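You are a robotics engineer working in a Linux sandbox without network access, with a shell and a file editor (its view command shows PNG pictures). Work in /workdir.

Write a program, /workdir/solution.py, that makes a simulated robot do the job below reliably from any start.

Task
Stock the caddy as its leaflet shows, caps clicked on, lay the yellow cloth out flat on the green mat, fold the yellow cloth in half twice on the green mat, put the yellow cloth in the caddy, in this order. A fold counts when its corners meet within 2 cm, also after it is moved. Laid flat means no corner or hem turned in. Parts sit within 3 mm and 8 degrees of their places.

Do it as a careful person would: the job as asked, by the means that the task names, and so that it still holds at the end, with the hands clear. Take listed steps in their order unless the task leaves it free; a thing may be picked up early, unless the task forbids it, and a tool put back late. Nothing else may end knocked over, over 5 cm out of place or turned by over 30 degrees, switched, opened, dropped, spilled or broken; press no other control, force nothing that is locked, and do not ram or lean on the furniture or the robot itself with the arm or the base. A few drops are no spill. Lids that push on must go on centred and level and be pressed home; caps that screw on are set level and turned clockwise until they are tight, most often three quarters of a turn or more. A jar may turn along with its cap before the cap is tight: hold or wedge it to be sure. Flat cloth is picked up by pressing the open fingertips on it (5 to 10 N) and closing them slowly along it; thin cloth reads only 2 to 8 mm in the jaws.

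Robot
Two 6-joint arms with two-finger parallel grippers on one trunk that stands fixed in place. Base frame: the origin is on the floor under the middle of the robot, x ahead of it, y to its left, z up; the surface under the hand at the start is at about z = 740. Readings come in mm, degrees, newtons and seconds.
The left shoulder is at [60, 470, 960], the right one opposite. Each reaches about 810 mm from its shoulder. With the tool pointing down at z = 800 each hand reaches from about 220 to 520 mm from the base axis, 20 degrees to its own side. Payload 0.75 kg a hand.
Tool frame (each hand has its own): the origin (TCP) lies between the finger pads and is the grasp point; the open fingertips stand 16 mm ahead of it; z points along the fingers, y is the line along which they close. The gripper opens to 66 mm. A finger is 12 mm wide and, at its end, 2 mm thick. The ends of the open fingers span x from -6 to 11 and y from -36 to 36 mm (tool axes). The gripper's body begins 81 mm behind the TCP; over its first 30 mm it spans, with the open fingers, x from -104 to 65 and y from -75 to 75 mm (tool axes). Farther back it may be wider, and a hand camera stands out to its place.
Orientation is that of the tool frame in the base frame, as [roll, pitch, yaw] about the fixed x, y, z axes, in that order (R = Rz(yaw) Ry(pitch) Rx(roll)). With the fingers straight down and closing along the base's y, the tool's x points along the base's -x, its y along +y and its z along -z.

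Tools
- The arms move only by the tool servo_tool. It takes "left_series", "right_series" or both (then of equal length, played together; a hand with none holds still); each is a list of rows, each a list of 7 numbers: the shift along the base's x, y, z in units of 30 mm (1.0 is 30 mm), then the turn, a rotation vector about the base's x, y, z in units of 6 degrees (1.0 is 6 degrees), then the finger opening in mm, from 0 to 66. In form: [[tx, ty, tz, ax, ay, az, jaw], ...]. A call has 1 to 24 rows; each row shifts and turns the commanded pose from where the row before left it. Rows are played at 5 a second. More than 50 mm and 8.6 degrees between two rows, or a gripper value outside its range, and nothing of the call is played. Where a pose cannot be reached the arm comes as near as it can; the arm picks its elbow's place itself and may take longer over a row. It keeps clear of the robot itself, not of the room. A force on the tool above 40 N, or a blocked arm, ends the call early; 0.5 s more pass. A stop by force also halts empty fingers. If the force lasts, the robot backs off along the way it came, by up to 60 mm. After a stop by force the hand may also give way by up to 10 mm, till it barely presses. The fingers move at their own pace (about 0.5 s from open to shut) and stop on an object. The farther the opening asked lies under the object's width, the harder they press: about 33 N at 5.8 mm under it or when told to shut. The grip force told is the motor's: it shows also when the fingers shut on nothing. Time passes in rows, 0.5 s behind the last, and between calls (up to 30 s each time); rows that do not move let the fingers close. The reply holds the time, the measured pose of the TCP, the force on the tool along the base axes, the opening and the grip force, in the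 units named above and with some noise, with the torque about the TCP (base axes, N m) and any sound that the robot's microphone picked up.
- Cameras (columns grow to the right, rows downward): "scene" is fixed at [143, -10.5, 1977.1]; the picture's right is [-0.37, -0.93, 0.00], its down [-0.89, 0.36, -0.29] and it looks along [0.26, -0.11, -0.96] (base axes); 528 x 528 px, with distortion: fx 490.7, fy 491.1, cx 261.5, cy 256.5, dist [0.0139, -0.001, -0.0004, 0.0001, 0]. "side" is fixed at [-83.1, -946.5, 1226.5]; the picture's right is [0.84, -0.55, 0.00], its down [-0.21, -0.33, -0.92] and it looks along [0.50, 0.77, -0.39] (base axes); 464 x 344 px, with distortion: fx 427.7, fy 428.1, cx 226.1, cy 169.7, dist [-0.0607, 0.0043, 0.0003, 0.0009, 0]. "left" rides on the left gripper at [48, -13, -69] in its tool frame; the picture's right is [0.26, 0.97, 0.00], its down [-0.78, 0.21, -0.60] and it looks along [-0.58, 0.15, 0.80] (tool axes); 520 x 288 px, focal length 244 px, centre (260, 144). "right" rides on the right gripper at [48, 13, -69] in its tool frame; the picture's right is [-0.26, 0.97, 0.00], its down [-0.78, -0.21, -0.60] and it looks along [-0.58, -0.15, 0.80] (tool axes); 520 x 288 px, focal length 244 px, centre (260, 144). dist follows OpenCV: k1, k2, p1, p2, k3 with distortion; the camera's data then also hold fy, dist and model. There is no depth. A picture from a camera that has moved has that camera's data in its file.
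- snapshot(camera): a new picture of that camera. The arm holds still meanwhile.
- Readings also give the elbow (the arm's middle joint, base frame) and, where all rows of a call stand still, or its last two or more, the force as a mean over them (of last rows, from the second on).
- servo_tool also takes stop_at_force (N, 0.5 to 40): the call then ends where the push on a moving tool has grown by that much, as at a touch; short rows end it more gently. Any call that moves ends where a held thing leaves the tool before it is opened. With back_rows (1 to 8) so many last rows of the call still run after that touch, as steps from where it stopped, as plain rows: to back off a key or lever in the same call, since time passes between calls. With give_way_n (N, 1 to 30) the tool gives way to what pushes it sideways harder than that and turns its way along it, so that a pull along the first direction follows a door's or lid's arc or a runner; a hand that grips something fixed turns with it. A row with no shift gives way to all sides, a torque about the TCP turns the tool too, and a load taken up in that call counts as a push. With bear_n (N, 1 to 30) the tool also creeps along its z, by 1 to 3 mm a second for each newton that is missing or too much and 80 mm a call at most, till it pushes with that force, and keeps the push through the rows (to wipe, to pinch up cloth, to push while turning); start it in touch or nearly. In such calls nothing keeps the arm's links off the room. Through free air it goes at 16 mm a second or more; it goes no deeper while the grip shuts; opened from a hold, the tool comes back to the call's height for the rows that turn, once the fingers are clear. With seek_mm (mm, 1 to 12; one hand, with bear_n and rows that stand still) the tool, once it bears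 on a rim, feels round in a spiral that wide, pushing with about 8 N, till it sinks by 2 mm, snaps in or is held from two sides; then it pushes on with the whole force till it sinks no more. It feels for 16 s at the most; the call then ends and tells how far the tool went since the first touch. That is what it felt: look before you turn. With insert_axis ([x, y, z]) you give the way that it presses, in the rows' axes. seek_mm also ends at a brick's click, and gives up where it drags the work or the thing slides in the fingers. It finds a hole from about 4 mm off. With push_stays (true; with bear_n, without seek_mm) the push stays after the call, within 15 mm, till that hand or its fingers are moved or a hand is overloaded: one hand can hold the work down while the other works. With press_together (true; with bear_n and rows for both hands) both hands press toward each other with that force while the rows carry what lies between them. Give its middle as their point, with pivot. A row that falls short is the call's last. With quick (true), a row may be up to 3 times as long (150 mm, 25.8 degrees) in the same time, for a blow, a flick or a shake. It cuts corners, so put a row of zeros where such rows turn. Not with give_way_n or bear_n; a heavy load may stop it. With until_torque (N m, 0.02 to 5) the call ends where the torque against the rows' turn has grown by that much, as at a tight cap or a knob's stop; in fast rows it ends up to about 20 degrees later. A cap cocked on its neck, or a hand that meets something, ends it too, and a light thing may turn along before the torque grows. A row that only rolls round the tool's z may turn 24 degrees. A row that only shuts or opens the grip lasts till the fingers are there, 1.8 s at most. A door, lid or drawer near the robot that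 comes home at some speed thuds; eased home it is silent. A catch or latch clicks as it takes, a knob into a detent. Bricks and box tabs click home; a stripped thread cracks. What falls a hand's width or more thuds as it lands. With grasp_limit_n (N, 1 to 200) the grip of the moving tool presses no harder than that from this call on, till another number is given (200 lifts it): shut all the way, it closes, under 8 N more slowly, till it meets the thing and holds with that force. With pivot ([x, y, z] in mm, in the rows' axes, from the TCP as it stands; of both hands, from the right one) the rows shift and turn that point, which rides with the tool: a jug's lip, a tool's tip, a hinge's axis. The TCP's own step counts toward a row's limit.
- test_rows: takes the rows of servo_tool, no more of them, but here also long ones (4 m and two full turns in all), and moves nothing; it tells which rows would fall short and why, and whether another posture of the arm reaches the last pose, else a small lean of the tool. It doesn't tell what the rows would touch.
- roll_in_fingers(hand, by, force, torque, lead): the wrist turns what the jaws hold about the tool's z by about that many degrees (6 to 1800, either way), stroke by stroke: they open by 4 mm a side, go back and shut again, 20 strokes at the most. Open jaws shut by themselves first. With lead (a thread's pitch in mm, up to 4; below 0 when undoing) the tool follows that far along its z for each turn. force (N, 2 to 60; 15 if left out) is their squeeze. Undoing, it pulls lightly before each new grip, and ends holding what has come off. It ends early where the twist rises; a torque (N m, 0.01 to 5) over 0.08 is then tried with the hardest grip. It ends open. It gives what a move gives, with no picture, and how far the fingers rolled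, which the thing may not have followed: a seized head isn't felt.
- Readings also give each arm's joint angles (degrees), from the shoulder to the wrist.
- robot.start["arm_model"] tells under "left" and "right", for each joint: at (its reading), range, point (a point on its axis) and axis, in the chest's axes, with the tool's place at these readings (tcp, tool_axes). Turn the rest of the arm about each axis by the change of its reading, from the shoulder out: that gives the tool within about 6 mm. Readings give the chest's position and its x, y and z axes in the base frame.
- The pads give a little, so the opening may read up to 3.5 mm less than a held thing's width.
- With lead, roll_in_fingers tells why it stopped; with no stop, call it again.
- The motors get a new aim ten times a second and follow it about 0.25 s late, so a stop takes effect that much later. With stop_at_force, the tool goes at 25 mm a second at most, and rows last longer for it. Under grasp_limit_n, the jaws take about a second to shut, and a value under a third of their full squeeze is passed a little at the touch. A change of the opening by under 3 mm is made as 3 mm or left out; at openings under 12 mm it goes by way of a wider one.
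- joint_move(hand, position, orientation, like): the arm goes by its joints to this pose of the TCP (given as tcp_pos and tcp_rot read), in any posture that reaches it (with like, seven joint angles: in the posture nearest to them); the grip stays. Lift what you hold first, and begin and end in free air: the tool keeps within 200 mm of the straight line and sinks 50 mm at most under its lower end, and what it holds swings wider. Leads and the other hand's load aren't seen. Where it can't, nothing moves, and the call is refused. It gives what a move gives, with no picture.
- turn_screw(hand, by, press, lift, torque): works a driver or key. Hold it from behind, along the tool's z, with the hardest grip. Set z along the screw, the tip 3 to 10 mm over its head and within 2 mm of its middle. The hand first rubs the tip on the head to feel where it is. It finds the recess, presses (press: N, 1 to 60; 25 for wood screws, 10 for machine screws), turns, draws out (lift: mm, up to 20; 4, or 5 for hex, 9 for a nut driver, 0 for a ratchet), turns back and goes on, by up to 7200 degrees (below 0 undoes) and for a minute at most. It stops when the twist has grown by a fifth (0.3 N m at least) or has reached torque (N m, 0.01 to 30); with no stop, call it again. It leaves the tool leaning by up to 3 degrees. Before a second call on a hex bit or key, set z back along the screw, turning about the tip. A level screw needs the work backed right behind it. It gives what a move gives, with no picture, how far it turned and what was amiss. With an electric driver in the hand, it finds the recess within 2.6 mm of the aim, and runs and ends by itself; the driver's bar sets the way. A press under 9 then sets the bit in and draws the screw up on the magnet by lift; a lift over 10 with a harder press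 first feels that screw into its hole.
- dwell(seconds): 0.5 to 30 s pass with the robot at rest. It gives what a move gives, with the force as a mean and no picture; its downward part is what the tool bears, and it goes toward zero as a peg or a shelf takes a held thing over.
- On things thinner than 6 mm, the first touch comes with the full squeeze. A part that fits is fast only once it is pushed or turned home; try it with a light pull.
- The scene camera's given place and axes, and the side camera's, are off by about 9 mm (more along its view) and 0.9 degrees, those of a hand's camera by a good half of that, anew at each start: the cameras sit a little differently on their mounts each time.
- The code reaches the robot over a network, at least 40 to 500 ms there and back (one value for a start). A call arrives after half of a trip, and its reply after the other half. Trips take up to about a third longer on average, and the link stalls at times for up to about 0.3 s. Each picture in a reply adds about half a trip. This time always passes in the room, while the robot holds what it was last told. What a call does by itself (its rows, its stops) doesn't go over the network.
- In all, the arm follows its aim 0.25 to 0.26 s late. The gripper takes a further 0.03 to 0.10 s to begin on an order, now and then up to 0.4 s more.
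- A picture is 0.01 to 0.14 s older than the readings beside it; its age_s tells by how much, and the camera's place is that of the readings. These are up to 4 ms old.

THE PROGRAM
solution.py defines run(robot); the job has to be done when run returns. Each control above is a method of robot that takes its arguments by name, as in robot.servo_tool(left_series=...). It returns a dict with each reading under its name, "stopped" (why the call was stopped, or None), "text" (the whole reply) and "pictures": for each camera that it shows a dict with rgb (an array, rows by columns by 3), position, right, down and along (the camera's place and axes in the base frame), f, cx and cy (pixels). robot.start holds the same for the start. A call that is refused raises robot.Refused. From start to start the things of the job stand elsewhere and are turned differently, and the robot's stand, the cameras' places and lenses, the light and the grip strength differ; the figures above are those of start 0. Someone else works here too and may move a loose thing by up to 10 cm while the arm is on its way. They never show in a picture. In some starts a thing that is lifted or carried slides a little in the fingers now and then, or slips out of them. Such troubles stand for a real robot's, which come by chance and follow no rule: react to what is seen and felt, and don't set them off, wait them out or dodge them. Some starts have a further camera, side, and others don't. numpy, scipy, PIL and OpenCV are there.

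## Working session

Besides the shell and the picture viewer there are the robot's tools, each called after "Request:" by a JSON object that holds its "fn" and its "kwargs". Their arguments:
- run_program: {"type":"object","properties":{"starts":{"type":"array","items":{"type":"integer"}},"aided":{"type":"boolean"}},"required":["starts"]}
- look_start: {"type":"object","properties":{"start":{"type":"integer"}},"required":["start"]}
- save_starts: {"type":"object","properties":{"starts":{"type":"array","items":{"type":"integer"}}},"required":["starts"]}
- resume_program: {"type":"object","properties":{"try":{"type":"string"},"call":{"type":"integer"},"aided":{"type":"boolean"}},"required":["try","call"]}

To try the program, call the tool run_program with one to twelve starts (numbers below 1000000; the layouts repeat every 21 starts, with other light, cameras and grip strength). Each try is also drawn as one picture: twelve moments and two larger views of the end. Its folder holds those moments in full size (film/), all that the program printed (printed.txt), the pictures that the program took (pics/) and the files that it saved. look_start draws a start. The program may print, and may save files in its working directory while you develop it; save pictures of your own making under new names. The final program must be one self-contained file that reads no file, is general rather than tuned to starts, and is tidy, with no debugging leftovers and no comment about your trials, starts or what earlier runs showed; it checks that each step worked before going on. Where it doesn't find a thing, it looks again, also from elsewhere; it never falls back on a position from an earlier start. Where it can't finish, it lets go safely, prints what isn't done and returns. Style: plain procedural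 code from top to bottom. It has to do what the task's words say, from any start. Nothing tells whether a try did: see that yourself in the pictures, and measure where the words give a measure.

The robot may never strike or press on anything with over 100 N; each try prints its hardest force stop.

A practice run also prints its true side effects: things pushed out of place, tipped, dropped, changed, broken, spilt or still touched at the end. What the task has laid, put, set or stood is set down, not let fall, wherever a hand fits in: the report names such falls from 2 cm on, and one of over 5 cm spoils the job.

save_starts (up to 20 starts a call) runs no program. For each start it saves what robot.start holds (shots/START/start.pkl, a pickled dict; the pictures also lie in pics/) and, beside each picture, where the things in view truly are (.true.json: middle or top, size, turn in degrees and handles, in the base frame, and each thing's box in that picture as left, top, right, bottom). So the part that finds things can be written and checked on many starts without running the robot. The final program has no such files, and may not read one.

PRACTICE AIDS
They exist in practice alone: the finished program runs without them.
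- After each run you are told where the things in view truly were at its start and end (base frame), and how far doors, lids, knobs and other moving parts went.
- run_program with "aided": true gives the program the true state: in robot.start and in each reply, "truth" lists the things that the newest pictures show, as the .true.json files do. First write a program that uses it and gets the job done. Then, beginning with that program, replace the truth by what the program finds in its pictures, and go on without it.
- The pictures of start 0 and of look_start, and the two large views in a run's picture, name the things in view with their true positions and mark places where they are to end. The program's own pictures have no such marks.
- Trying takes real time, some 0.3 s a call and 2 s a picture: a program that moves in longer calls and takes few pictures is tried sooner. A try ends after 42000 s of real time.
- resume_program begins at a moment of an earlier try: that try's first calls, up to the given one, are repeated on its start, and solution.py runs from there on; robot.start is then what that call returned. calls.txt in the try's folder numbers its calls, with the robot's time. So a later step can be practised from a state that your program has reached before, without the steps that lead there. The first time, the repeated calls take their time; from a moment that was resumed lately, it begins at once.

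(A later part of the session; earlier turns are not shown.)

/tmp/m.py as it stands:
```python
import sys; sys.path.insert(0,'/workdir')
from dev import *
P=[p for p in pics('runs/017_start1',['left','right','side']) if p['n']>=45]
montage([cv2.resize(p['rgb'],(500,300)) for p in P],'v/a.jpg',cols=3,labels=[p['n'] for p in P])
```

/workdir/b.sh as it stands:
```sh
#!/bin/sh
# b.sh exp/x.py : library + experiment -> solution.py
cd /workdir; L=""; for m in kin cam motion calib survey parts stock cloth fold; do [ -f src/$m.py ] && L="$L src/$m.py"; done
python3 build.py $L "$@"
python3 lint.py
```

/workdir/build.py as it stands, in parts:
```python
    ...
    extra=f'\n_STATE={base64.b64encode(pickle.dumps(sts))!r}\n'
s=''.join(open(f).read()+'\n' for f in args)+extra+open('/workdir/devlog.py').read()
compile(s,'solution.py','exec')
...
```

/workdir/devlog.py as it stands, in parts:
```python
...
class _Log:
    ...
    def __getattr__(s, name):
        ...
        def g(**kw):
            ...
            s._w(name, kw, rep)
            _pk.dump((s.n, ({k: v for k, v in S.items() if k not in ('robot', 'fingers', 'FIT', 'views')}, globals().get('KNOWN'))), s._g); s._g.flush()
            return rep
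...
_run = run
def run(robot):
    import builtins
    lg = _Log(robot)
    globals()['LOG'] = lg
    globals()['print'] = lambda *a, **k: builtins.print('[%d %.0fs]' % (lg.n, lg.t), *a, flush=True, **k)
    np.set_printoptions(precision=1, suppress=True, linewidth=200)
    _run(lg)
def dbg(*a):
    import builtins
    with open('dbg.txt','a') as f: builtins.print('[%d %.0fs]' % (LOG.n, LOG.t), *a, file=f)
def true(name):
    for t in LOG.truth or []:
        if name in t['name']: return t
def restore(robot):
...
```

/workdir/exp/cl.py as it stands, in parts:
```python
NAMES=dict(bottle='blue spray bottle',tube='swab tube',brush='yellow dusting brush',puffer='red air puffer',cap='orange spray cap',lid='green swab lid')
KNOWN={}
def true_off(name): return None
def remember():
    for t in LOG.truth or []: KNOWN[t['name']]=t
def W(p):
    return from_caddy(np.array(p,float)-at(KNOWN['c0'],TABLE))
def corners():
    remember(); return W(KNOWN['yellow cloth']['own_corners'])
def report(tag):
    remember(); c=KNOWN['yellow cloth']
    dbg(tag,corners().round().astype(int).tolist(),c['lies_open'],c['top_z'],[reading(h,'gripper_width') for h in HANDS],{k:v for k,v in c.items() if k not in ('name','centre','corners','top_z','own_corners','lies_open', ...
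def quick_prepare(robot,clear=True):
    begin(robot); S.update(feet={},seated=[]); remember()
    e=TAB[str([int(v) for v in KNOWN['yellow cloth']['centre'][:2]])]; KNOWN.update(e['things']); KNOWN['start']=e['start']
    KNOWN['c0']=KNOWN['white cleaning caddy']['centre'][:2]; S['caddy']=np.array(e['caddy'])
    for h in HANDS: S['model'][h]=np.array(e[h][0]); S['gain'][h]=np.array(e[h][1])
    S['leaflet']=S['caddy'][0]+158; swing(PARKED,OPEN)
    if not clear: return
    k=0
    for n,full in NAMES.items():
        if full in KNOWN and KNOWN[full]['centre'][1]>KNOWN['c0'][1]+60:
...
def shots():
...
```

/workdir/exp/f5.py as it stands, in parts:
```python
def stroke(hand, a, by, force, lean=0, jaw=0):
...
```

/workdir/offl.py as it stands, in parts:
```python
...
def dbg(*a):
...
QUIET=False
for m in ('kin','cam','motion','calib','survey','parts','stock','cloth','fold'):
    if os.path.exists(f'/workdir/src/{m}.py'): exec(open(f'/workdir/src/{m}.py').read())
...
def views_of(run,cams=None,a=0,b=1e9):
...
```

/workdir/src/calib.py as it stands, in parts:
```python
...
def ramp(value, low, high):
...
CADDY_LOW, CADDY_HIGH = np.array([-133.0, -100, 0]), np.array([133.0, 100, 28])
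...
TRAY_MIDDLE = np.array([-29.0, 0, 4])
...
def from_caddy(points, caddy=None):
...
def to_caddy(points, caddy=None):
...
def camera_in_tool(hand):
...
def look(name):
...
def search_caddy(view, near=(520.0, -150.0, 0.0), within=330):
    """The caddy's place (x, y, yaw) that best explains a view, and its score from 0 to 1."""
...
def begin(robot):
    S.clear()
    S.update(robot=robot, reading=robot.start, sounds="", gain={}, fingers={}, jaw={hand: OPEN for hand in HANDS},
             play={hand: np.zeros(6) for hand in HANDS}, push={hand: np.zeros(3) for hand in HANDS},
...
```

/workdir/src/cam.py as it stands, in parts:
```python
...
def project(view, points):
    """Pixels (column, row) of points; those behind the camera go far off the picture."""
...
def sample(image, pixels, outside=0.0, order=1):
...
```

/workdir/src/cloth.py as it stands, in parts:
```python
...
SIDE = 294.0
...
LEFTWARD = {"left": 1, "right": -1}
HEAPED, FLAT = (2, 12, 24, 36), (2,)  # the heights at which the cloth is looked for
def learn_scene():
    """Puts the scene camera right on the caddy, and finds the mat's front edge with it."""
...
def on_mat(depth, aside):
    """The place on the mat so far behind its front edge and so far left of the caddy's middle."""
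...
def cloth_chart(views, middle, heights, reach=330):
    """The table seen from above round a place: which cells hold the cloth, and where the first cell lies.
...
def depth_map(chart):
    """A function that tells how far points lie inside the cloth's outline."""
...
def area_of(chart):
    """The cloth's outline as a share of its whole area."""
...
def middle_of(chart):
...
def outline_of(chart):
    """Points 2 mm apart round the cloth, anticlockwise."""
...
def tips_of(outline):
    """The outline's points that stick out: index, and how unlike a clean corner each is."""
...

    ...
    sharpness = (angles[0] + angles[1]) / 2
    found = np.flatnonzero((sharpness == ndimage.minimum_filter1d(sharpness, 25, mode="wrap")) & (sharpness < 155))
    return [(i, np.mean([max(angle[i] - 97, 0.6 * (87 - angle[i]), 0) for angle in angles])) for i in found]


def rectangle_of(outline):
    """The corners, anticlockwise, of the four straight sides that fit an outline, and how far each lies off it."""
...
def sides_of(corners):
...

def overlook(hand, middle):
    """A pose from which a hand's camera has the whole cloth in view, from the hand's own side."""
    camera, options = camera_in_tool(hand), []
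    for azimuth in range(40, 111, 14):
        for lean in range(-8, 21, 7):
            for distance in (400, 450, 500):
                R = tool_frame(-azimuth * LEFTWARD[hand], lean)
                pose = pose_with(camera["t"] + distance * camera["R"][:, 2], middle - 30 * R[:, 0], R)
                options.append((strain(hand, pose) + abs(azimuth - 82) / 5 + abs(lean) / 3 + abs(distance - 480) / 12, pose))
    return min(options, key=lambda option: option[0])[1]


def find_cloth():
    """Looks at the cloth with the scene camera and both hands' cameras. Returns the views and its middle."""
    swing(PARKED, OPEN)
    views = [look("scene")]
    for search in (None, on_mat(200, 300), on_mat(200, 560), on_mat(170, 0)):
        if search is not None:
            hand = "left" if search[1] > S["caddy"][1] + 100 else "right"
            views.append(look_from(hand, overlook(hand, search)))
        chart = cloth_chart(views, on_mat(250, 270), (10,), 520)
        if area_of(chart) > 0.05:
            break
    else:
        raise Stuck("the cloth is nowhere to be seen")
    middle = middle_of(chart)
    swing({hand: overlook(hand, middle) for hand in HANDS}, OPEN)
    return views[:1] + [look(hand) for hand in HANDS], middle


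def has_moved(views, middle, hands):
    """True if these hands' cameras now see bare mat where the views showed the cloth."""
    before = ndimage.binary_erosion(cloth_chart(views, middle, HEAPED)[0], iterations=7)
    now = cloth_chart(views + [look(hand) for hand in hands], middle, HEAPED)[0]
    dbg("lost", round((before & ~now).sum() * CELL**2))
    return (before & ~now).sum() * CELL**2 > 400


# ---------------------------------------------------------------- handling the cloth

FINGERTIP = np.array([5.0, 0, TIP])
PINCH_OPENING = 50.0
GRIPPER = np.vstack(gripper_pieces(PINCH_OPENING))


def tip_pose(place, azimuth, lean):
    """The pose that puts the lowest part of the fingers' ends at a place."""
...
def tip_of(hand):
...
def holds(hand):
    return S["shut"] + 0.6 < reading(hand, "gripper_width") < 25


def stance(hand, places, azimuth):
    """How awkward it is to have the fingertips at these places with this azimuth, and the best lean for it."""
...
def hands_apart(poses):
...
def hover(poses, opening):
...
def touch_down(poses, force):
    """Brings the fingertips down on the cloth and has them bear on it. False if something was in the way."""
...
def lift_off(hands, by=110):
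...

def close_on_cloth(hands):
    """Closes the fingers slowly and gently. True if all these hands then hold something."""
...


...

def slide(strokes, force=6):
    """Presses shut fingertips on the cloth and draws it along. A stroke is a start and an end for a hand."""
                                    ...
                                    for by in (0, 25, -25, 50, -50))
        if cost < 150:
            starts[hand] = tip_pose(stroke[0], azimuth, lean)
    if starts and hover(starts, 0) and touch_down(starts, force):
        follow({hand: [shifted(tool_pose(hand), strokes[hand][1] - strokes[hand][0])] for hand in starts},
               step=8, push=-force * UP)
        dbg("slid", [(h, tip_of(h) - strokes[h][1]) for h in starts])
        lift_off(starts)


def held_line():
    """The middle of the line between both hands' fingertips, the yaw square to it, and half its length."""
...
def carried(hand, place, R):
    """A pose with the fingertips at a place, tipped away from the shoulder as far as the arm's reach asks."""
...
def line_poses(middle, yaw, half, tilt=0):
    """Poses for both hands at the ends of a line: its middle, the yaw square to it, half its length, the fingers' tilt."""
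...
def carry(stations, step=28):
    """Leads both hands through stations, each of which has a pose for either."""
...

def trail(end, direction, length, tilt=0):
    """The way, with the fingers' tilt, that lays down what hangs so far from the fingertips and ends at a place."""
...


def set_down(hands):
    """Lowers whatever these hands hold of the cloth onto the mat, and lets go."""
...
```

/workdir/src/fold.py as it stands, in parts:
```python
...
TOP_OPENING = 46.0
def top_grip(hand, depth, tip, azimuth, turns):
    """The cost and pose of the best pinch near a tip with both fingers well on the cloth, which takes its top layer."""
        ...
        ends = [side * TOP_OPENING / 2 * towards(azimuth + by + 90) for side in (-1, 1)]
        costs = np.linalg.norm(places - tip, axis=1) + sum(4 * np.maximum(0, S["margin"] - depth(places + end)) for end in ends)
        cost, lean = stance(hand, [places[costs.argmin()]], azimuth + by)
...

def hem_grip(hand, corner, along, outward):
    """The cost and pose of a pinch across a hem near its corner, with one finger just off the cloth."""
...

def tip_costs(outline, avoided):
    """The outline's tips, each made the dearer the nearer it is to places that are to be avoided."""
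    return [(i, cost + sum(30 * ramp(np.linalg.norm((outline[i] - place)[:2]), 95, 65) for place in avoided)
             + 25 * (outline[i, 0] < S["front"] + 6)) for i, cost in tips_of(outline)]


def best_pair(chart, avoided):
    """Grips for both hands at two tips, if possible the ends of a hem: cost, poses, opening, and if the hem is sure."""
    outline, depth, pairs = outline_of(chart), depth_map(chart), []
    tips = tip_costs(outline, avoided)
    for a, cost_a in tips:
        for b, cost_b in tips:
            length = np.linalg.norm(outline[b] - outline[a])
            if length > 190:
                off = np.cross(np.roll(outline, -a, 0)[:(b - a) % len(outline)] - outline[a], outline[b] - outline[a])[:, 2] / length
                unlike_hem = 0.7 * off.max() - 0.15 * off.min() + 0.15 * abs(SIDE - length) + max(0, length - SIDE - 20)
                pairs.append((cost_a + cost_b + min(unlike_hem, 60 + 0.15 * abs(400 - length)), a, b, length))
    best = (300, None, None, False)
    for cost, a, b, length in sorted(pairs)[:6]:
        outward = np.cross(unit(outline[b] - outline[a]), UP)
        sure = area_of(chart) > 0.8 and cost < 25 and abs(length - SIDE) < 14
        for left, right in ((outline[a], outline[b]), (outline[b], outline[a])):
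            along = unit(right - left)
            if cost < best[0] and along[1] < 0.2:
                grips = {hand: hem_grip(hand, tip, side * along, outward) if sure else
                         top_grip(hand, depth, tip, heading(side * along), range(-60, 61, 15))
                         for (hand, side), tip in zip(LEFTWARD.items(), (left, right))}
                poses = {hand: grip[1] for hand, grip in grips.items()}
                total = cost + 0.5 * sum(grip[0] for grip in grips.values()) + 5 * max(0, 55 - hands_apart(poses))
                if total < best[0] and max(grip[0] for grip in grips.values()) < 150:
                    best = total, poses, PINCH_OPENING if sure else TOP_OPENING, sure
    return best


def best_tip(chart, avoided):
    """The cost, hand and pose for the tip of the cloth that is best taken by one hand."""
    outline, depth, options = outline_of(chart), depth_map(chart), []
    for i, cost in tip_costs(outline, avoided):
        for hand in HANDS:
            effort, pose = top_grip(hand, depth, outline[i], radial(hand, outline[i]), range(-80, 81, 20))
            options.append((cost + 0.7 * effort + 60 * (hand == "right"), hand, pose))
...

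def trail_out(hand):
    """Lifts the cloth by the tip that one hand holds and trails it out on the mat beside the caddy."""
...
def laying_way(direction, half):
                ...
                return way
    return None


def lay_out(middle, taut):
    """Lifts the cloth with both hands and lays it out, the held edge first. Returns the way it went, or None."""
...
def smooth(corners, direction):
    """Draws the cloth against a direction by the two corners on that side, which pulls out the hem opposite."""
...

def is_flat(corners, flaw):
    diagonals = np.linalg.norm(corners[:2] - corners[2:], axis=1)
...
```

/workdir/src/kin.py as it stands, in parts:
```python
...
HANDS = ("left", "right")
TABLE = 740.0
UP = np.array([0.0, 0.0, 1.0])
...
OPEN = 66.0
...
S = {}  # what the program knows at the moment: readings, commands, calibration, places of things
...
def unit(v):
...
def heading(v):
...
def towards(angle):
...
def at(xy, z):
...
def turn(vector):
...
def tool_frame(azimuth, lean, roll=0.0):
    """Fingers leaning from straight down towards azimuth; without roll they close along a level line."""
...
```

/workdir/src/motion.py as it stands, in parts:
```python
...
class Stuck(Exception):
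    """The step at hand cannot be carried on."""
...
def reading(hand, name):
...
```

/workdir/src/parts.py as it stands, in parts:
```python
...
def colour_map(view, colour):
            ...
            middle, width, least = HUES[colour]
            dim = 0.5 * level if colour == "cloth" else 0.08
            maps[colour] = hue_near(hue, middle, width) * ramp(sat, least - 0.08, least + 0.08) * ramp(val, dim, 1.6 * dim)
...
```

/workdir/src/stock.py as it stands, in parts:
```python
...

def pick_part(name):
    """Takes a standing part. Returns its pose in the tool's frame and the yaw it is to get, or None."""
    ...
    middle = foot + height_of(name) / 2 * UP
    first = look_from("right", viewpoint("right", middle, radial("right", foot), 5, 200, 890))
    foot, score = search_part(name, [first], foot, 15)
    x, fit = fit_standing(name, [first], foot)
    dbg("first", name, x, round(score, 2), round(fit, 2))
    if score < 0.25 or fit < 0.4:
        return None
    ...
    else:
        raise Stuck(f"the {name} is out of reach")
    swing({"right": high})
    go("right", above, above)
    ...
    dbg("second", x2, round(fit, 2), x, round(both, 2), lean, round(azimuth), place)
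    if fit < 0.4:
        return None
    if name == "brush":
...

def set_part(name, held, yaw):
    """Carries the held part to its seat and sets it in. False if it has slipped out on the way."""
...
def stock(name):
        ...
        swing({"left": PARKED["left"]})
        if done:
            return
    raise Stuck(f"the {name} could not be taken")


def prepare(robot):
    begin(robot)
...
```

```bash
cd /workdir && python3 - <<'E'
def sub(p,a,b,n=1):
    s=open(p).read(); assert s.count(a)>=1,(p,a[:50]); open(p,'w').write(s.replace(a,b) if n==0 else s.replace(a,b,n))
def between(p,a,b,new):
    s=open(p).read(); i=s.index(a); j=s.index(b,i) if b else len(s); open(p,'w').write(s[:i]+new+s[j:])
sub('src/parts.py','dim = 0.5 * level if','dim = 0.35 * level if')
c='src/cloth.py'
sub(c,'(sharpness < 155)','(sharpness < 166)')
between(c,'def overlook(','def has_moved(','''def overlook(hand, middle):
    """The cost and pose for a hand's camera to have the whole cloth in view between the fingers, from its own side."""
    camera, options = camera_in_tool(hand), []
    for azimuth in range(26, 111, 14):
        for lean in range(-8, 21, 7):
            for distance in (400, 450, 500):
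                R = tool_frame(-azimuth * LEFTWARD[hand], lean)
                aim = middle - R @ [30, 24 * LEFTWARD[hand], 0]
                pose = pose_with(camera["t"] + distance * camera["R"][:, 2], aim, R)
                options.append((strain(hand, pose) + abs(azimuth - 82) / 5 + abs(lean) / 3 + abs(distance - 480) / 12, pose))
    return min(options, key=lambda option: option[0])


def find_cloth():
    """Looks at the cloth with the scene camera and the hands' cameras. Returns the views and its middle."""
    swing(PARKED, OPEN)
    views = [look("scene")]
    for search in (None, on_mat(200, 300), on_mat(200, 560), on_mat(170, 0)):
        if search is not None:
            hand = "left" if search[1] > S["caddy"][1] + 100 else "right"
            views.append(look_from(hand, overlook(hand, search)[1]))
        chart = cloth_chart(views, on_mat(250, 270), (10,), 520)
        if area_of(chart) > 0.05:
            break
    else:
        raise Stuck("the cloth is nowhere to be seen")
    middle = middle_of(chart)
    for _ in range(2):
        options = {hand: overlook(hand, middle) for hand in HANDS}
        hands = [hand for hand in HANDS if options[hand][0] < 150]
        swing({hand: options[hand][1] if hand in hands else PARKED[hand] for hand in HANDS}, OPEN)
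        views += [look(hand) for hand in hands]
        aimed, middle = middle, middle_of(cloth_chart(views, middle, (10,)))
        if np.linalg.norm(middle - aimed) < 14:
            break
    return views, middle


def hem_reach(middle, outward):
    """How far beyond a place the scene camera shows the cloth's edge, at several points along it; nan where hidden."""
    view, steps = look("scene"), np.arange(-45, 25, 0.5)
    along = np.arange(-50, 51, 10)[:, None] * np.cross(outward, UP)
    pixels = project(view, middle + steps[:, None, None] * outward + along + 4 * UP)
    cloth, mat = (sample(colour_map(view, colour), pixels) for colour in ("cloth", "mat"))
    clear = (cloth[:8].mean(0) > 0.7) & (mat[-8:].mean(0) > 0.7)
    return np.where(clear, steps[0] + (cloth + 1 - mat).sum(0) / 4, np.nan)


''')
sub(c,'''PINCH_OPENING = 50.0
''','''PINCH_OPENING = 50.0
SHUT = 1.0  # the opening asked for on cloth: a harder squeeze would crease it
TWO_LAYERS = 2.9  # a pinch that reads more than this holds more than one layer
''')
sub(c,'S["shut"] + 0.6 <','SHUT + 0.6 <')
between(c,'def close_on_cloth(','def slide(','''def close_on_cloth(hands, shift=np.zeros(3)):
    """Closes the fingers slowly and gently, shifting the tool meanwhile. True if all these hands then hold something."""
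    jaws = np.arange(SHUT, max(S["jaw"][hand] for hand in hands) - 3, 4)[::-1]
    row = [*(shift / len(jaws) / 30 - 0.004 * UP), 0, 0, 0]
    send({hand: np.array([[*row, jaw] for jaw in jaws]) for hand in hands}, grasp_limit_n=12)
    still(hands, [SHUT] * 2)
    dbg("pinch", [(h, tip_of(h), reading(h, "gripper_width")) for h in hands])
    return all(holds(hand) for hand in hands)


def pinch(poses, force=7):
    """Presses the open fingertips on the cloth at these poses and closes them along it. True if all hold it."""
    return touch_down(poses, force) and close_on_cloth(poses)


def let_go(hands, opening=34, rise=110):
    """Opens the fingers and draws them back along their own line."""
    still(hands, np.linspace(12, opening, 4))
    follow({hand: [shifted(tool_pose(hand), -25 * tool_pose(hand)[1][:, 2])] for hand in hands}, step=14)
    lift_off(hands, rise)


''')
sub(c,'''        if cost < 150:
            starts[hand] = tip_pose(stroke[0], azimuth, lean)
''','''        if cost < 150:
            starts[hand] = tip_pose(stroke[0], azimuth, lean)
''')
sub(c,'''    if starts and hover(starts, 0) and touch_down(starts, force):
        follow({hand: [shifted(tool_pose(hand), strokes[hand][1] - strokes[hand][0])] for hand in starts},
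               step=8, push=-force * UP)
        dbg("slid", [(h, tip_of(h) - strokes[h][1]) for h in starts])
        lift_off(starts)
''','''    if starts and hover(starts, 0):
        drag(starts, {hand: strokes[hand][1] - strokes[hand][0] for hand in starts}, force)
        lift_off(starts)
''')
sub(c,'def slide(','''def drag(poses, shifts, force):
    """Bears on the cloth at these poses and draws its top layer along."""
    if touch_down(poses, force):
        follow({hand: [shifted(tool_pose(hand), shifts[hand])] for hand in poses}, step=8, push=-force * UP)
        dbg("slid", [(h, tip_of(h) - poses[h][0] - shifts[h]) for h in poses])


def slide(''')
between(c,'def trail(','def set_down(','''def trail(end, direction, length, tilt=0, run_up=0):
    """The way, with the fingers' tilt, that lays down what hangs so far from the fingertips and ends at a place.

    Over the run-up only the hem touches and is drawn along."""
    return [(end - back * direction + height * UP, share * tilt) for back, height, share in (
        (1.1 * length + run_up, length + 25, 0), (1.08 * length + run_up, length, 0), (0.88 * length, 0.82 * length, 0.3),
        (0.45 * length, 0.34 * length + 8, 0.8), (0.18 * length, 0.1 * length + 16, 1), (0, 20, 1))]


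''')
f='src/fold.py'
sub(f,'S["margin"] - depth','12 - depth')
between(f,'def tip_costs(','def trail_out(','''def tip_costs(outline, avoided):
    """The outline's tips: index, cost, and how nearly each lies at a place that is to be avoided (0 to 1)."""
    return [(i, cost + 40 * (outline[i, 0] < S["front"] + 6),
             max((ramp(np.linalg.norm((outline[i] - place)[:2]), 105, 75) for place in avoided), default=0))
            for i, cost in tips_of(outline)]


def likely_hems(outline, avoided):
    """Pairs of tips, anticlockwise, the likeliest ends of a hem first: cost, both places, and if each is a clean corner."""
    tips, pairs = tip_costs(outline, avoided), []
    for a, cost_a, stale_a in tips:
        for b, cost_b, stale_b in tips:
            line = outline[b] - outline[a]
            length = np.linalg.norm(line)
            if 165 < length < SIDE + 18:
                off = np.cross(np.roll(outline, -a, 0)[:(b - a) % len(outline)] - outline[a], line)[:, 2] / length
                unlike_hem = min(0.7 * off.max() - 0.15 * off.min(), 60) + 0.15 * abs(SIDE - length)
                cost = 1.4 * min(cost_a, cost_b) + 0.6 * max(cost_a, cost_b) + 60 * stale_a * stale_b + 14 * (stale_a + stale_b)
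                pairs.append((cost + unlike_hem, outline[a], outline[b], (cost_a < 14, cost_b < 14)))
    return sorted(pairs, key=lambda pair: pair[0])


def best_pair(chart, avoided):
    """Grips for both hands at the ends of a hem, or None.

    Gives the poses; for each hand at a clean corner the way into the cloth; and whether the hem lies bare and straight."""
    depth, lowest, best = depth_map(chart), 260, None
    for cost, a, b, clean in likely_hems(outline_of(chart), avoided)[:8]:
        outward = np.cross(unit(b - a), UP)
        bare = area_of(chart) > 0.78 and cost < 25 and abs(np.linalg.norm(b - a) - SIDE) < 14
        for order in (1, -1):
            tips = dict(zip(HANDS, (a, b)[::order]))
            along = unit(tips["right"] - tips["left"])
            if cost < lowest and along[1] < 0.2:
                grips = {hand: hem_grip(hand, tips[hand], side * along, outward) if bare else
                         top_grip(hand, depth, tips[hand], heading(side * along), range(-60, 61, 15))
                         for hand, side in LEFTWARD.items()}
                efforts, poses = [grip[0] for grip in grips.values()], {hand: grip[1] for hand, grip in grips.items()}
                if cost + sum(efforts) / 2 < lowest and max(efforts) < 150 and hands_apart(poses) > 58:
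                    inward = {hand: -outward for hand, corner in zip(HANDS, clean[::order]) if corner and not bare}
                    lowest, best = cost + sum(efforts) / 2, (poses, inward, bare)
    dbg("  hem", round(lowest), best and (best[2], list(best[1])))
    return best


def best_tip(chart, avoided):
    """The hand and pose for the tip of the cloth that is best taken by one hand."""
    outline, depth, options = outline_of(chart), depth_map(chart), []
    for i, cost, stale in tip_costs(outline, avoided):
        for hand in HANDS:
            effort, pose = top_grip(hand, depth, outline[i], radial(hand, outline[i]), range(-80, 81, 20))
            options.append((cost + 30 * stale + 0.7 * effort + 60 * (hand == "right"), hand, pose))
    return min(options, key=lambda option: option[0])[1:]


def take_tips(poses, inward):
    """Pinches the cloth at these poses. Where a corner lies double, the upper layer is pushed back and the lower taken."""
    if not touch_down(poses, 6):
        return False
    close_on_cloth(poses)
    for hand, pose in poses.items():
        opening = S["opening"]
        if hand in inward and TWO_LAYERS < reading(hand, "gripper_width") < 5:
            let_go([hand], rise=15)
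            still([hand], [0, 0])
            drag({hand: pose}, {hand: 85 * inward[hand]}, 4)
            lift_off([hand], 40)
            go(hand, shifted(pose, 40 * UP), jaw=opening)
        elif not holds(hand):
            let_go([hand], opening, 5)
        if not holds(hand):
            pinch({hand: pose}, 8)
    return all(holds(hand) for hand in poses)


''')
between(f,'def is_flat(',None,'''def lift_and_lay(views, middle, chart, avoided, one_handed):
    """Takes the cloth by a hem, or else by one tip, and lays it down more open.

    Returns the places to keep off next time, and the direction in which it was laid if both hands did so."""
    poses, inward, bare = not one_handed and best_pair(chart, avoided) or (dict([best_tip(chart, avoided)]), {}, False)
    S["opening"] = PINCH_OPENING if bare else TOP_OPENING
    dbg("  grips", [(h, (p + R @ FINGERTIP).round()[:2], round(heading(-R[:, 0]))) for h, (p, R) in poses.items()])
    swing({hand: PARKED[hand] for hand in HANDS if hand not in poses})
    if not hover(poses, S["opening"]):
        return avoided + [pose[0] for pose in poses.values()], None
    if has_moved(views, middle, poses):
        return [], None
    if not take_tips(poses, inward):
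        missed = [pose[0] for hand, pose in poses.items() if not holds(hand)]
        let_go(poses)
        return avoided + missed, None
    direction = lay_out(middle, bare) if len(poses) == 2 else None
    if direction is None and not (len(poses) == 1 and trail_out(*poses)):
        dbg("fold: dropped", [reading(h, "gripper_width") for h in HANDS])
        set_down(poses)
        return [], None
    held = [tip_of(hand) for hand in poses]
    let_go(poses)
    return held, direction


def out_of_square(corners):
    return abs(np.linalg.norm(corners[0] - corners[2]) - np.linalg.norm(corners[1] - corners[3]))


def take_out_of_caddy(middle):
    """Pinches the cloth where it lies in the caddy, and puts it back on the mat."""
    place = from_caddy(TRAY_MIDDLE + np.clip(to_caddy(middle) - TRAY_MIDDLE, -55, 55) * [1, 1, 0]) + 8 * UP
    poses = {"right": tip_pose(place, S["caddy"][2], 10)}
    swing({"left": PARKED["left"]})
    if hover(poses, OPEN) and pinch(poses):
        go("right", shifted(tool_pose("right"), 230 * UP))
        trail_out("right")
    set_down(poses)


def spread_cloth():
    """Lays the cloth out flat. Returns its corners, with the views that show them."""
    avoided, direction, strokes, misses, near_misses = [], None, 0, 0, 0
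    for attempt in range(S["rounds"]):
        views, middle = find_cloth()
        chart = cloth_chart(views, middle, FLAT)
        area, (corners, flaw) = area_of(chart), rectangle_of(outline_of(chart))
        shortfall, leeway = SIDE - sides_of(corners).min(), min(near_misses, 6)
        report("see %d" % attempt); dbg("  area", round(area, 2), "flaw", round(flaw, 1), sides_of(corners).round())
        if flaw < 6.5 + 0.4 * leeway and shortfall < 3 + 1.3 * leeway and out_of_square(corners) < 16 + leeway:
            if np.abs(middle - on_mat(185, 285)).max() < 75:
                return corners, views
        near_misses += area > 0.94
        if direction is not None and shortfall < 70 and area > (0.74, 0.9, 0.95, 2)[strokes]:
            smooth(corners, direction * (-1)**strokes)
            strokes += 1
        elif (np.abs(to_caddy(middle)[:2]) < CADDY_HIGH[:2] + 10).all():
            take_out_of_caddy(middle)
        else:
            misses = 0 if area > 0.58 else misses + 1
            chart = chart if area > 0.78 else cloth_chart(views, middle, HEAPED)
            heaped = area < 0.36 and not avoided
            avoided, direction = lift_and_lay(views, middle, chart, avoided, heaped or misses % 6 == 5)
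            strokes = 0
    raise Stuck("the cloth could not be laid out flat")


# ---------------------------------------------------------------- folding the cloth and putting it away

def side_of(corners, azimuth):
    """The middle of the side that faces an azimuth, and the direction from there into the cloth."""
    middles = (corners + np.roll(corners, -1, 0)) / 2
    i = np.argmax(middles @ towards(azimuth))
    return middles[i], unit(middles[i - 2] - middles[i])


def see_folded(folds):
    """Looks at the cloth. Returns its corners and the views if it lies folded so many times with its edges flush."""
    views, middle = find_cloth()
    corners, flaw = rectangle_of(outline_of(cloth_chart(views, middle, (2 + 4 * folds,))))
    sides = np.sort(sides_of(corners)) - SIDE / np.array([2, 2, folds, folds])
    report("FOLD%d" % folds); dbg("  area", 0, "flaw", round(flaw, 1), sides_of(corners).round(), corners[:, :2].round().tolist())
    slack = S["slack"][folds]
    if folds == 1:
        flush = flaw < 9 + slack and -4.5 - slack < sides.min() and sides[1] < 6 + slack and sides[3] < 11 + slack
    else:
        flush = flaw < 11 + slack and -12 - slack < sides.min() and sides.max() < 12 + slack
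    return (corners, views) if flush else None


def ready(poses, opening, corners, views):
    """Brings these hands over their poses. True if they have got there and the cloth still lies where it was seen."""
    swing({hand: PARKED[hand] for hand in HANDS if hand not in poses})
    return hover(poses, opening) and not has_moved(views, corners.mean(0), poses)


def fold_first(corners, views):
    """Pinches the middles of both side hems, so that the halves hang together, and lays them down. True if laid."""
    poses = {}
    for hand, side in LEFTWARD.items():
        edge, inward = side_of(corners, 90 * side)
        place = edge + 14 * inward + 1.5 * towards(0)
        poses[hand] = tip_pose(place, heading(inward), stance(hand, [place], heading(inward))[1])
    if not ready(poses, PINCH_OPENING, corners, views):
        return False
    if not pinch(poses):
        let_go(HANDS)
        return False
    line, yaw, half = held_line()
    end = at([S["front"] + 50, max(102, S["caddy"][1] + 295)], TABLE)
    way = [line_poses(place, 0, half + 1, tilt) for place, tilt in trail(end, towards(180), 125, 20, 70)]
    laid = (carry([line_poses(line + height * UP, yaw, half + 1) for height in (80, 165)] + way[:1], 24)
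            and carry(way[1:], 20) and all(holds(hand) for hand in HANDS))
    shots()
    let_go(HANDS) if laid else set_down(HANDS)
    return laid


def fold_second(corners, views):
    """Pinches the strip's right end across both hems, and turns it over onto the left end. True if turned."""
    (end, along), far = side_of(corners, -90), side_of(corners, 90)[0]
    azimuth = heading(along) - 90
    cost, lean = stance("left", [end + 19 * along], azimuth)
    poses = {"left": tip_pose(end + 19 * along, azimuth, lean)}
    if cost > 150 or not ready(poses, PINCH_OPENING, corners, views):
        return False
    before = hem_reach(far, along)
    if not (touch_down(poses, 7) and close_on_cloth(poses, S["asym"] * along) and reading("left", "gripper_width") > TWO_LAYERS):
        let_go(poses)
        return False
    drawn = hem_reach(far, along) - before
    drawn = np.nanmedian(drawn) if np.isfinite(drawn).sum() > 2 else -12
    tip = at(tip_of("left"), TABLE)
    free = (far - tip) @ along + drawn - 2
    travel = free - (SIDE - free - 5)
    report("pinched"); dbg("  drawn", round(drawn, 1), "free", round(free, 1), "travel", round(travel, 1), "lean", lean, (tip - end).round(1))
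    arc = [carried("left", tip + share * travel * along + height * UP, turn(tilt * np.cross(UP, along)) @ poses["left"][1])
           for share, height, tilt in ((0.08, 40, 10), (0.28, 72, 25), (0.5, 80, 40), (0.72, 66, 50), (0.9, 38, 50), (1, 18, 50))]
    if not (go("left", *arc, step=18) and holds("left")):
        set_down(poses)
        return False
    shots(); report("over"); dbg("  tip", tip_of("left") - tip - travel * along)
    still(["left"], [8, 14, 14])
    go("left", shifted(tool_pose("left"), 55 * along), step=12)
    lift_off(poses)
    return True


def tilted(azimuth, tilt):
    """Fingers one above the other, tilted from straight down towards an azimuth, with the motor to the right of it."""
    return turn(tilt * towards(azimuth - 90)) @ tool_frame(azimuth - 90, 0)


def scoop(corners, views):
    """Slides the right hand's lower finger under the folded edge and takes all four layers. True if it holds them."""
    edge, inward = side_of(corners, -90)
    lower = FINGERTIP + [0, -OPEN / 2, 0]
    poses = {"right": pose_with(lower, edge - 14 * inward, tilted(heading(inward), 48))}
    p, R = poses["right"]
    dbg("  scoop", strain("right", shifted(poses["right"], 30 * inward)), wrist_span("right", poses["right"]), clearance(GRIPPER @ R.T + p))
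    if clearance(GRIPPER @ R.T + p) < 4 or not ready(poses, OPEN, corners, views):
        return False
    if touch_down(poses, 3):
        for _ in range(2):
            p, R = tool_pose("right")
            go("right", (p + (edge + 24 * inward - p - R @ lower) * [1, 1, 0], R), step=8, push=-3 * UP)
        dbg("  scooped", tool_pose("right")[0] + tool_pose("right")[1] @ lower - edge); look("right")
        if close_on_cloth(poses) and reading("right", "gripper_width") > TWO_LAYERS:
            return True
    let_go(poses)
    return False


def draw_into_caddy():
    """Trails the held pad over the caddy's wall and lays it on the floor inside. True if it was held to the end."""
    caddy, score = search_caddy(look("scene"), S["caddy"], 120)
    dbg("  caddy", caddy - S["caddy"], round(score, 2))
    if score > 0.7 and np.linalg.norm((caddy - S["caddy"])[:2]) > 14:
        S["caddy"] = caddy
    tip, azimuth = tip_of("right"), S["caddy"][2] + 90
    start = to_caddy(tip)[1]
    stations = [(tip - 25 * towards(azimuth) + 25 * UP, 48)] + [
        (from_caddy(np.array([TRAY_MIDDLE[0], y, height])), tilt)
        for y, height, tilt in ((min(start - 110, 150), 80, 48), (10, 80, 42), (-25, 62, 36), (-50, 38, 30), (-60, 26, 30))]
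    way = [carried("right", place, turn(-10 * towards(azimuth) * (i > 1)) @ tilted(azimuth, tilt))
           for i, (place, tilt) in enumerate(stations)]
    done = go("right", *way[:2], step=20)
    shots(); report("hang")
    done = done and go("right", *way[2:], step=16) and holds("right")
    shots(); report("laid"); dbg("  tip", to_caddy(tip_of("right")))
    let_go(["right"], 24) if done else set_down(["right"])
    return done


def lies_in_caddy(corners):
    return (np.abs(to_caddy(corners) - TRAY_MIDDLE)[:, :2] < [106, 102]).all()


def again_until(step, seen, look_again):
    """Tries a step on the cloth as it was seen, and while it fails, on the cloth as it is seen anew. True if it worked."""
    for _ in range(3):
        if not seen or step(*seen):
            return bool(seen)
        seen = look_again()
    return False


def stow_cloth():
    """Lays the cloth flat, folds it twice and puts it in the caddy; begins anew if a fold turns out askew."""
    for attempt in range(5):
        S["slack"] = S["slacks"](attempt)
        if (again_until(fold_first, spread_cloth(), spread_cloth)
                and again_until(fold_second, see_folded(1), lambda: see_folded(1))
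                and again_until(lambda *seen: scoop(*seen) and draw_into_caddy(), see_folded(2), lambda: see_folded(2))):
            seen = see_folded(2)
            if seen and lies_in_caddy(seen[0]):
                return
        dbg("fold: AGAIN")
    raise Stuck("the cloth could not be folded neatly and put in the caddy")
''')
E
python3 - <<'E'
import sys; sys.path.insert(0,'/workdir')
import os; os.chdir('/workdir')
from offl import *
print(tilted(90,48).round(2)); R=turn(48*np.cross(towards(90),UP))@tool_frame(0,0);print(R.round(2), -np.sign(R[2,1]))
print((turn(-10*towards(90))@tilted(90,30)).round(2),(turn(30*towards(0))@tool_frame(0,10)).round(2))
E
```

```text
[[-1.    0.    0.  ]
 [ 0.    0.67  0.74]
 [ 0.    0.74 -0.67]]
[[-1.   -0.    0.  ]
 [ 0.    0.67  0.74]
 [-0.    0.74 -0.67]] -1.0
[[-0.98 -0.09  0.15]
 [-0.    0.87  0.5 ]
 [-0.17  0.49 -0.85]] [[-0.98  0.    0.17]
 [ 0.09  0.87  0.49]
 [-0.15  0.5  -0.85]]
```

```bash
cd /workdir && cat > ed.py <<'E'
def sub(p,a,b,n=1):
    s=open(p).read(); assert s.count(a)>=1,(p,a[:50]); open(p,'w').write(s.replace(a,b) if n==0 else s.replace(a,b,n))
def between(p,a,b,new):
    s=open(p).read(); i=s.index(a); j=s.index(b,i) if b else len(s); open(p,'w').write(s[:i]+new+s[j:])
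E
python3 - <<'E'
from ed import *
f='src/fold.py'
sub(f,'def take_tips(poses, inward):','def take_tips(poses, inward, opening):')
sub(f,'''        opening = S["opening"]
''','')
sub(f,'''    S["opening"] = PINCH''','''    opening = PINCH''')
sub(f,'hover(poses, S["opening"])','hover(poses, opening)')
sub(f,'take_tips(poses, inward):\n        missed','take_tips(poses, inward, opening):\n        missed')
sub(f,'avoided, direction, strokes, misses, near_misses = [], None','avoided, direction, strokes, misses, near_misses = S.pop("spine", []), None')
sub(f,'''    shots()
    let_go(HANDS) if laid else set_down(HANDS)
    return laid
''','''    shots()
    if laid:
        S["spine"] = [tip_of(hand) for hand in HANDS]
        let_go(HANDS)
    else:
        set_down(HANDS)
    return laid
''')
sub(f,'''    let_go(["right"], 24) if done else set_down(["right"])
    return done
''','''    if done:
        let_go(["right"], 24)
    else:
        set_down(["right"])
    return done
''')
sub(f,'''def again_until(''','''def put_in_caddy(corners, views):
    return lies_in_caddy(corners) or scoop(corners, views) and draw_into_caddy()


def again_until(''')
sub(f,'again_until(lambda *seen: scoop(*seen) and draw_into_caddy(), see','again_until(put_in_caddy, see')
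s='src/stock.py'
sub(s,'''def pick_part(name):''','''def pick_part(name, attempt):''')
sub(s,'''    first = look_from("right", viewpoint("right", middle, radial("right", foot), 5, 200, 890))
''','''    azimuth, least = radial("right", foot) + (0, 30, -30)[attempt % 3], max(0.38 - 0.04 * attempt, 0.26)
    first = look_from("right", viewpoint("right", middle, azimuth, 5, 200, 890))
''')
sub(s,'if score < 0.25 or fit < 0.4:','if score < 0.25 or fit < least:')
sub(s,'''    if fit < 0.4:
        return None''','''    if fit < least:
        return None''')
sub(s,'''        raise Stuck(f"the {name} is out of reach")
''','''        return None
''')
between(s,'def set_part(',None,'''def is_seated(name, steer):
    foot, axes = held_pose(steer)
    off = foot - seat_of(name)
    return np.linalg.norm(off[:2]) < 5.5 and off[2] < 11 and tilt(axes) < 8


def seat_part(name, held, yaw):
    """Brings the held part over its seat and sets it in. Returns how it lies in the fingers, and True if it is in."""
    go("right", upright_at(name, held, yaw, (-45, -20, CARRY_HEIGHT - ENTRY_HEIGHT[name])), step=30)
    watch(name)
    steer, aims = held, [(0, 0), (0, 0), (0, -2), (0, 2), (2, 0), (-2, 0), (1, -3.5), (1, 3.5)]
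    for attempt in range(11):
        if reading("right", "gripper_width") < 4 or not aims:
            break
        off = off_mouth(name, steer)
        if off[2] < 5:
            lead_foot(name, steer, (*off[:2], 18), step=20)
        go("right", *[upright_at(name, steer, yaw, offset) for offset in ((-26, -12, 26), (-10, -5, 13))], step=20)
        held, steer, fit = sight(name, held)
        if fit < 0.35 - 0.01 * attempt or off_mouth(name, steer)[2] < 6 or tilt(held_pose(steer)[1]) > 3.5 + attempt / 3:
            continue
        aim = mouth_of(name)[1] @ at(aims.pop(0), 0) @ tool_pose("right")[1]
        if insert(name, (steer[0] - aim, steer[1]), yaw):
            held, steer, fit = sight(name, held)
            if name in CLOSES or fit > 0.3 and is_seated(name, steer):
                return held, True
    return held, False


def carry_height(held):
    go("right", shifted(tool_pose("right"), (TABLE + CARRY_HEIGHT - held_pose(held)[0][2]) * UP), step=30)


def release(name):
    still(["right"], [min(max(reading("right", "gripper_width"), grip_width(name)) + 12, OPEN)])
    go("right", shifted(tool_pose("right"), (height_of(name) - GRIP_HEIGHT[name] + 35) * UP), step=20)


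def set_part(name, held, yaw):
    """Carries the held part to its seat and sets it in. If it will not go in, it is stood back where it was."""
    foot, axes = held_pose(held)
    S["feet"].pop(name)
    carry_height(held)
    held, seated = seat_part(name, held, yaw)
    if seated:
        release(name)
        S["seated"].append(name)
    elif reading("right", "gripper_width") > 4:
        swing({"left": PARKED["left"]})
        carry_height(held)
        pose = tool_for(held, at(foot, TABLE), heading(axes[:, 0]))
        descend("right", pose, (CARRY_HEIGHT, 30, 10, 0))
        release(name)
    return seated


def stock(name):
    for attempt in range(6):
        rise("right", 890)
        if attempt or name not in S["feet"]:
            note_parts(survey("right"))
        got = name in S["feet"] and pick_part(name, attempt)
        done = got and set_part(name, *got)
        swing({"left": PARKED["left"]})
        if done:
            return
    raise Stuck(f"the {name} could not be put in its place")
''')
open('src/main.py','w').write('''
# ---------------------------------------------------------------- the job

def prepare():
    """Finds the caddy, calibrates both arms and the scene camera on it, and finds the parts."""
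    swing(PARKED, OPEN)
    S["caddy"], views = search_caddy(look("scene"))[0], []
    for hand in ("right", "left"):
        for _ in range(3):
            seen, fitting = calibrate(hand, hand == "right")
            if fitting >= 3:
                break
        if fitting < 2:
            raise Stuck("the caddy was not found")
        views += seen + survey(hand)
        swing({hand: PARKED[hand]})
    S["leaflet"] = S["caddy"][0] + 158
    learn_scene()
    note_parts(views)


def run(robot):
    begin(robot)
    try:
        prepare()
        for name in PROFILES:
            stock(name)
        rise("right", 930)
        stow_cloth()
        print("The caddy is stocked, and the cloth lies folded in it.")
    except Stuck as problem:
        left_over = [name for name in PROFILES if name not in S["seated"]] + ["cloth"]
        print(f"Not finished: {problem}. Still to be put in the caddy: {', '.join(left_over)}.")
    try:
        for hand in HANDS:
            rise(hand, 930)
        swing(PARKED, OPEN)
    except Stuck as problem:
        print(f"The hands could not be drawn back: {problem}.")
''')
sub('src/calib.py','S.update(robot=robot, reading=robot.start, sounds="", gain={}, fingers={}, jaw={hand: OPEN for hand in HANDS},','S.update(robot=robot, reading=robot.start, sounds="", gain={}, fingers={}, feet={}, seated=[],\n             jaw={hand: OPEN for hand in HANDS},')
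open('exp/g1.py','w').write('''NAMES=dict(bottle='blue spray bottle',tube='swab tube',brush='yellow dusting brush',puffer='red air puffer',cap='orange spray cap',lid='green swab lid')
KNOWN={}
def remember():
    for t in LOG.truth or []: KNOWN[t['name']]=t
def true_off(name):
    t,c=true(NAMES[name]),true('white cleaning')
    if t and c: return (np.array(t['centre'])-c['centre'])[:2]-HOLES[CLOSES.get(name,name)],t['centre'][2]-height_of(name)/2-740-SEAT_HEIGHT[name],t.get('tilt')
def W(p):
    return from_caddy(np.array(p,float)-at(KNOWN['c0'],TABLE),KNOWN['caddy0'])
def report(tag):
    remember(); c=KNOWN.get('yellow cloth')
    if c and 'c0' in KNOWN: dbg(tag,W(c['own_corners']).round().astype(int).tolist(),c['lies_open'],c['top_z'],[reading(h,'gripper_width') for h in HANDS])
    else: dbg(tag,[[0,0,740]],0,740)
def shots():
    look('scene')
    try: look('side')
    except Stuck: pass
def setup(robot):
    begin(robot); remember(); prepare(); remember()
    if 'white cleaning caddy' in KNOWN: KNOWN['c0']=KNOWN['white cleaning caddy']['centre'][:2]; KNOWN['caddy0']=S['caddy'].copy()
''')
open('exp/g2.py','w').write('''def run(robot):
    setup(robot)
    k=int(robot.start['left_tcp_pos'][0]*10)%2
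    S.update(rounds=13, asym=(0,22)[k], slacks=lambda a:{1:(1.5,99,99,99,99)[a],2:99}); print('asym',S['asym'])
    for name in PROFILES:
        try: stock(name)
        except Stuck as e: print(e)
        dbg("DONE", name, true_off(name))
    rise("right", 930); print('stocked',S['seated'])
    try: stow_cloth(); print('stowed')
    except Stuck as e: print(e)
    swing(PARKED,OPEN); look_from('right', viewpoint('right', from_caddy(np.array([-29., 0, 10])), 10, 25, 380)); report('END')
''')
sub('b.sh','stock cloth fold;','stock cloth fold main;')
sub('offl.py',"'cloth','fold')","'cloth','fold','main')")
sub('devlog.py',"('robot', 'fingers', 'FIT', 'views')","('robot', 'fingers', 'FIT', 'views', 'slacks')")
E
./b.sh exp/g1.py exp/g2.py
cat > t28.py <<'E'
from offl import *
QUIET=True
V,K=views_of('runs/022_start3',['left'],0,30); S['feet']={}; S['seated']=list(PROFILES)
for cad in ((500,-260),(500,-310),(500,-210),(500,-160),(550,-260)):
    S['caddy']=np.array([*cad,0.]);S['front']=cad[0]-245;S['leaflet']=cad[0]+158
    end=at([S['front']+50,max(102,cad[1]+295)],TABLE)
    way=[line_poses(p,0,134,t) for p,t in trail(end,towards(180),125,20,70)]
    print(cad,'fold1',[(round(strain('left',w['left'])),round(strain('right',w['right'])),round(clearance(GRIPPER@w['right'][1].T+w['right'][0])),round(tilt(-w['right'][1]))) for w in way])
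    c=end+[72,0,0];al=towards(90);p=c-128*al;cost,lean=stance('left',[p],0);R=tip_pose(p,0,lean)[1]
    arc=[carried('left',p+s*235*al+h*UP,turn(t*np.cross(UP,al))@R) for s,h,t in ((0.08,40,10),(0.28,72,25),(0.5,80,40),(0.72,66,50),(1,18,50),(1.25,18,50))]
    print('  fold2',round(cost),lean,round(clearance(GRIPPER@R.T+tip_pose(p,0,lean)[0])),[round(strain('left',a)) for a in arc])
    lower=FINGERTIP+[0,-33,0];ps=[pose_with(lower,c+d*al,tilted(90,48)) for d in(-18,24)]
    print('  scoop',[(round(strain('right',q)),round(wrist_span('right',q)),round(clearance(GRIPPER@q[1].T+q[0]))) for q in ps+[shifted(ps[0],110*UP)]])
    st=[(from_caddy(np.array([-29,y,h])),t) for y,h,t in((150,80,48),(10,80,42),(-25,62,36),(-50,38,30),(-60,26,30))]
    w=[carried('right',p,turn(-10*towards(90)*(i>0))@tilted(90,t)) for i,(p,t) in enumerate(st)]
    CH=CADDY_HIGH.copy();CADDY_HIGH[:]=-999
    print('  tray',[(round(strain('right',q)),round(clearance(np.vstack(gripper_pieces(24))@q[1].T+q[0]))) for q in w],[round(overlook(h,from_caddy(TRAY_MIDDLE))[0]) for h in HANDS],[round(overlook(h,c+[0,70,0])[0]) for h in HANDS]);CADDY_HIGH[:]=CH
E
python3 t28.py
```

```text
undefined _STATE in restore
duplicates []
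(500, -260) fold1 [(0, 4, 114, 21), (0, 4, 108, 19), (0, 0, 109, 9), (7, 0, 86, 17), (15, 0, 72, 21), (18, 0, 86, 21)]
  fold2 5 20 58 [0, 12, 28, 2, 3, 5]
  scoop [(6, 528, 122), (4, 562, 164), (2, 529, 131)]
  tray [(6, 18), (6, 41), (4, 47), (3, 44), (3, 43)] [8, 2] [2, 4]
(500, -310) fold1 [(0, 4, 148, 21), (0, 4, 143, 19), (0, 0, 146, 9), (7, 0, 109, 17), (15, 0, 106, 21), (18, 0, 106, 21)]
  fold2 5 20 108 [0, 12, 28, 2, 3, 5]
  scoop [(6, 528, 172), (4, 562, 188), (2, 529, 172)]
  tray [(6, 18), (5, 41), (4, 47), (2, 44), (3, 43)] [8, 2] [2, 4]
(500, -210) fold1 [(0, 4, 81, 21), (0, 4, 76, 19), (0, 0, 74, 9), (7, 0, 58, 17), (15, 0, 54, 21), (18, 0, 53, 21)]
  fold2 5 20 36 [0, 12, 28, 2, 3, 5]
  scoop [(6, 528, 72), (4, 562, 114), (2, 529, 106)]
  tray [(6, 18), (6, 41), (4, 47), (3, 44), (3, 43)] [6, 2] [2, 4]
(500, -160) fold1 [(0, 4, 73, 27), (0, 4, 65, 25), (0, 3, 71, 9), (9, 0, 46, 17), (19, 0, 42, 21), (24, 0, 40, 21)]
  fold2 1 5 19 [0, 0, 7, 12, 13, 10]
  scoop [(4, 555, 62), (208, 589, 97), (1, 556, 106)]
  tray [(5, 18), (6, 41), (4, 47), (2, 44), (3, 43)] [4, 2] [2, 4]
(550, -260) fold1 [(3, 4, 113, 30), (1, 4, 103, 28), (0, 4, 109, 9), (4, 0, 86, 17), (13, 0, 72, 21), (15, 0, 86, 21)]
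  fold2 9 35 58 [1, 21, 15, 0, 0, 0]
  scoop [(4, 560, 122), (209, 592, 164), (2, 561, 131)]
  tray [(5, 18), (4, 41), (3, 47), (1, 44), (2, 43)] [8, 2] [2, 4]
```

```bash
cd /workdir && python3 - <<'E'
from ed import *
f='src/fold.py'
sub(f,'max(102, S["caddy"][1] + 295)','max(120, S["caddy"][1] + 290)')
sub(f,'''    poses = {"right": pose_with(lower, edge - 14 * inward, tilted(heading(inward), 48))}
    p, R = poses["right"]
''','''    for S["askew"] in (0, -8, -16, -24):
        R = tilted(heading(inward) + S["askew"], 48)
        if strain("right", pose_with(lower, edge + 30 * inward, R)) < 100:
            break
    poses = {"right": pose_with(lower, edge - 14 * inward, R)}
    p = poses["right"][0]
''')
sub(f,'@ tilted(azimuth, tilt))','@ tilted(azimuth + S["askew"], tilt))')
sub(f,'dbg("  scoop", ','dbg("  scoop", S["askew"], ')
E
./b.sh exp/g1.py exp/g2.py
```

```text
undefined _STATE in restore
duplicates []
```

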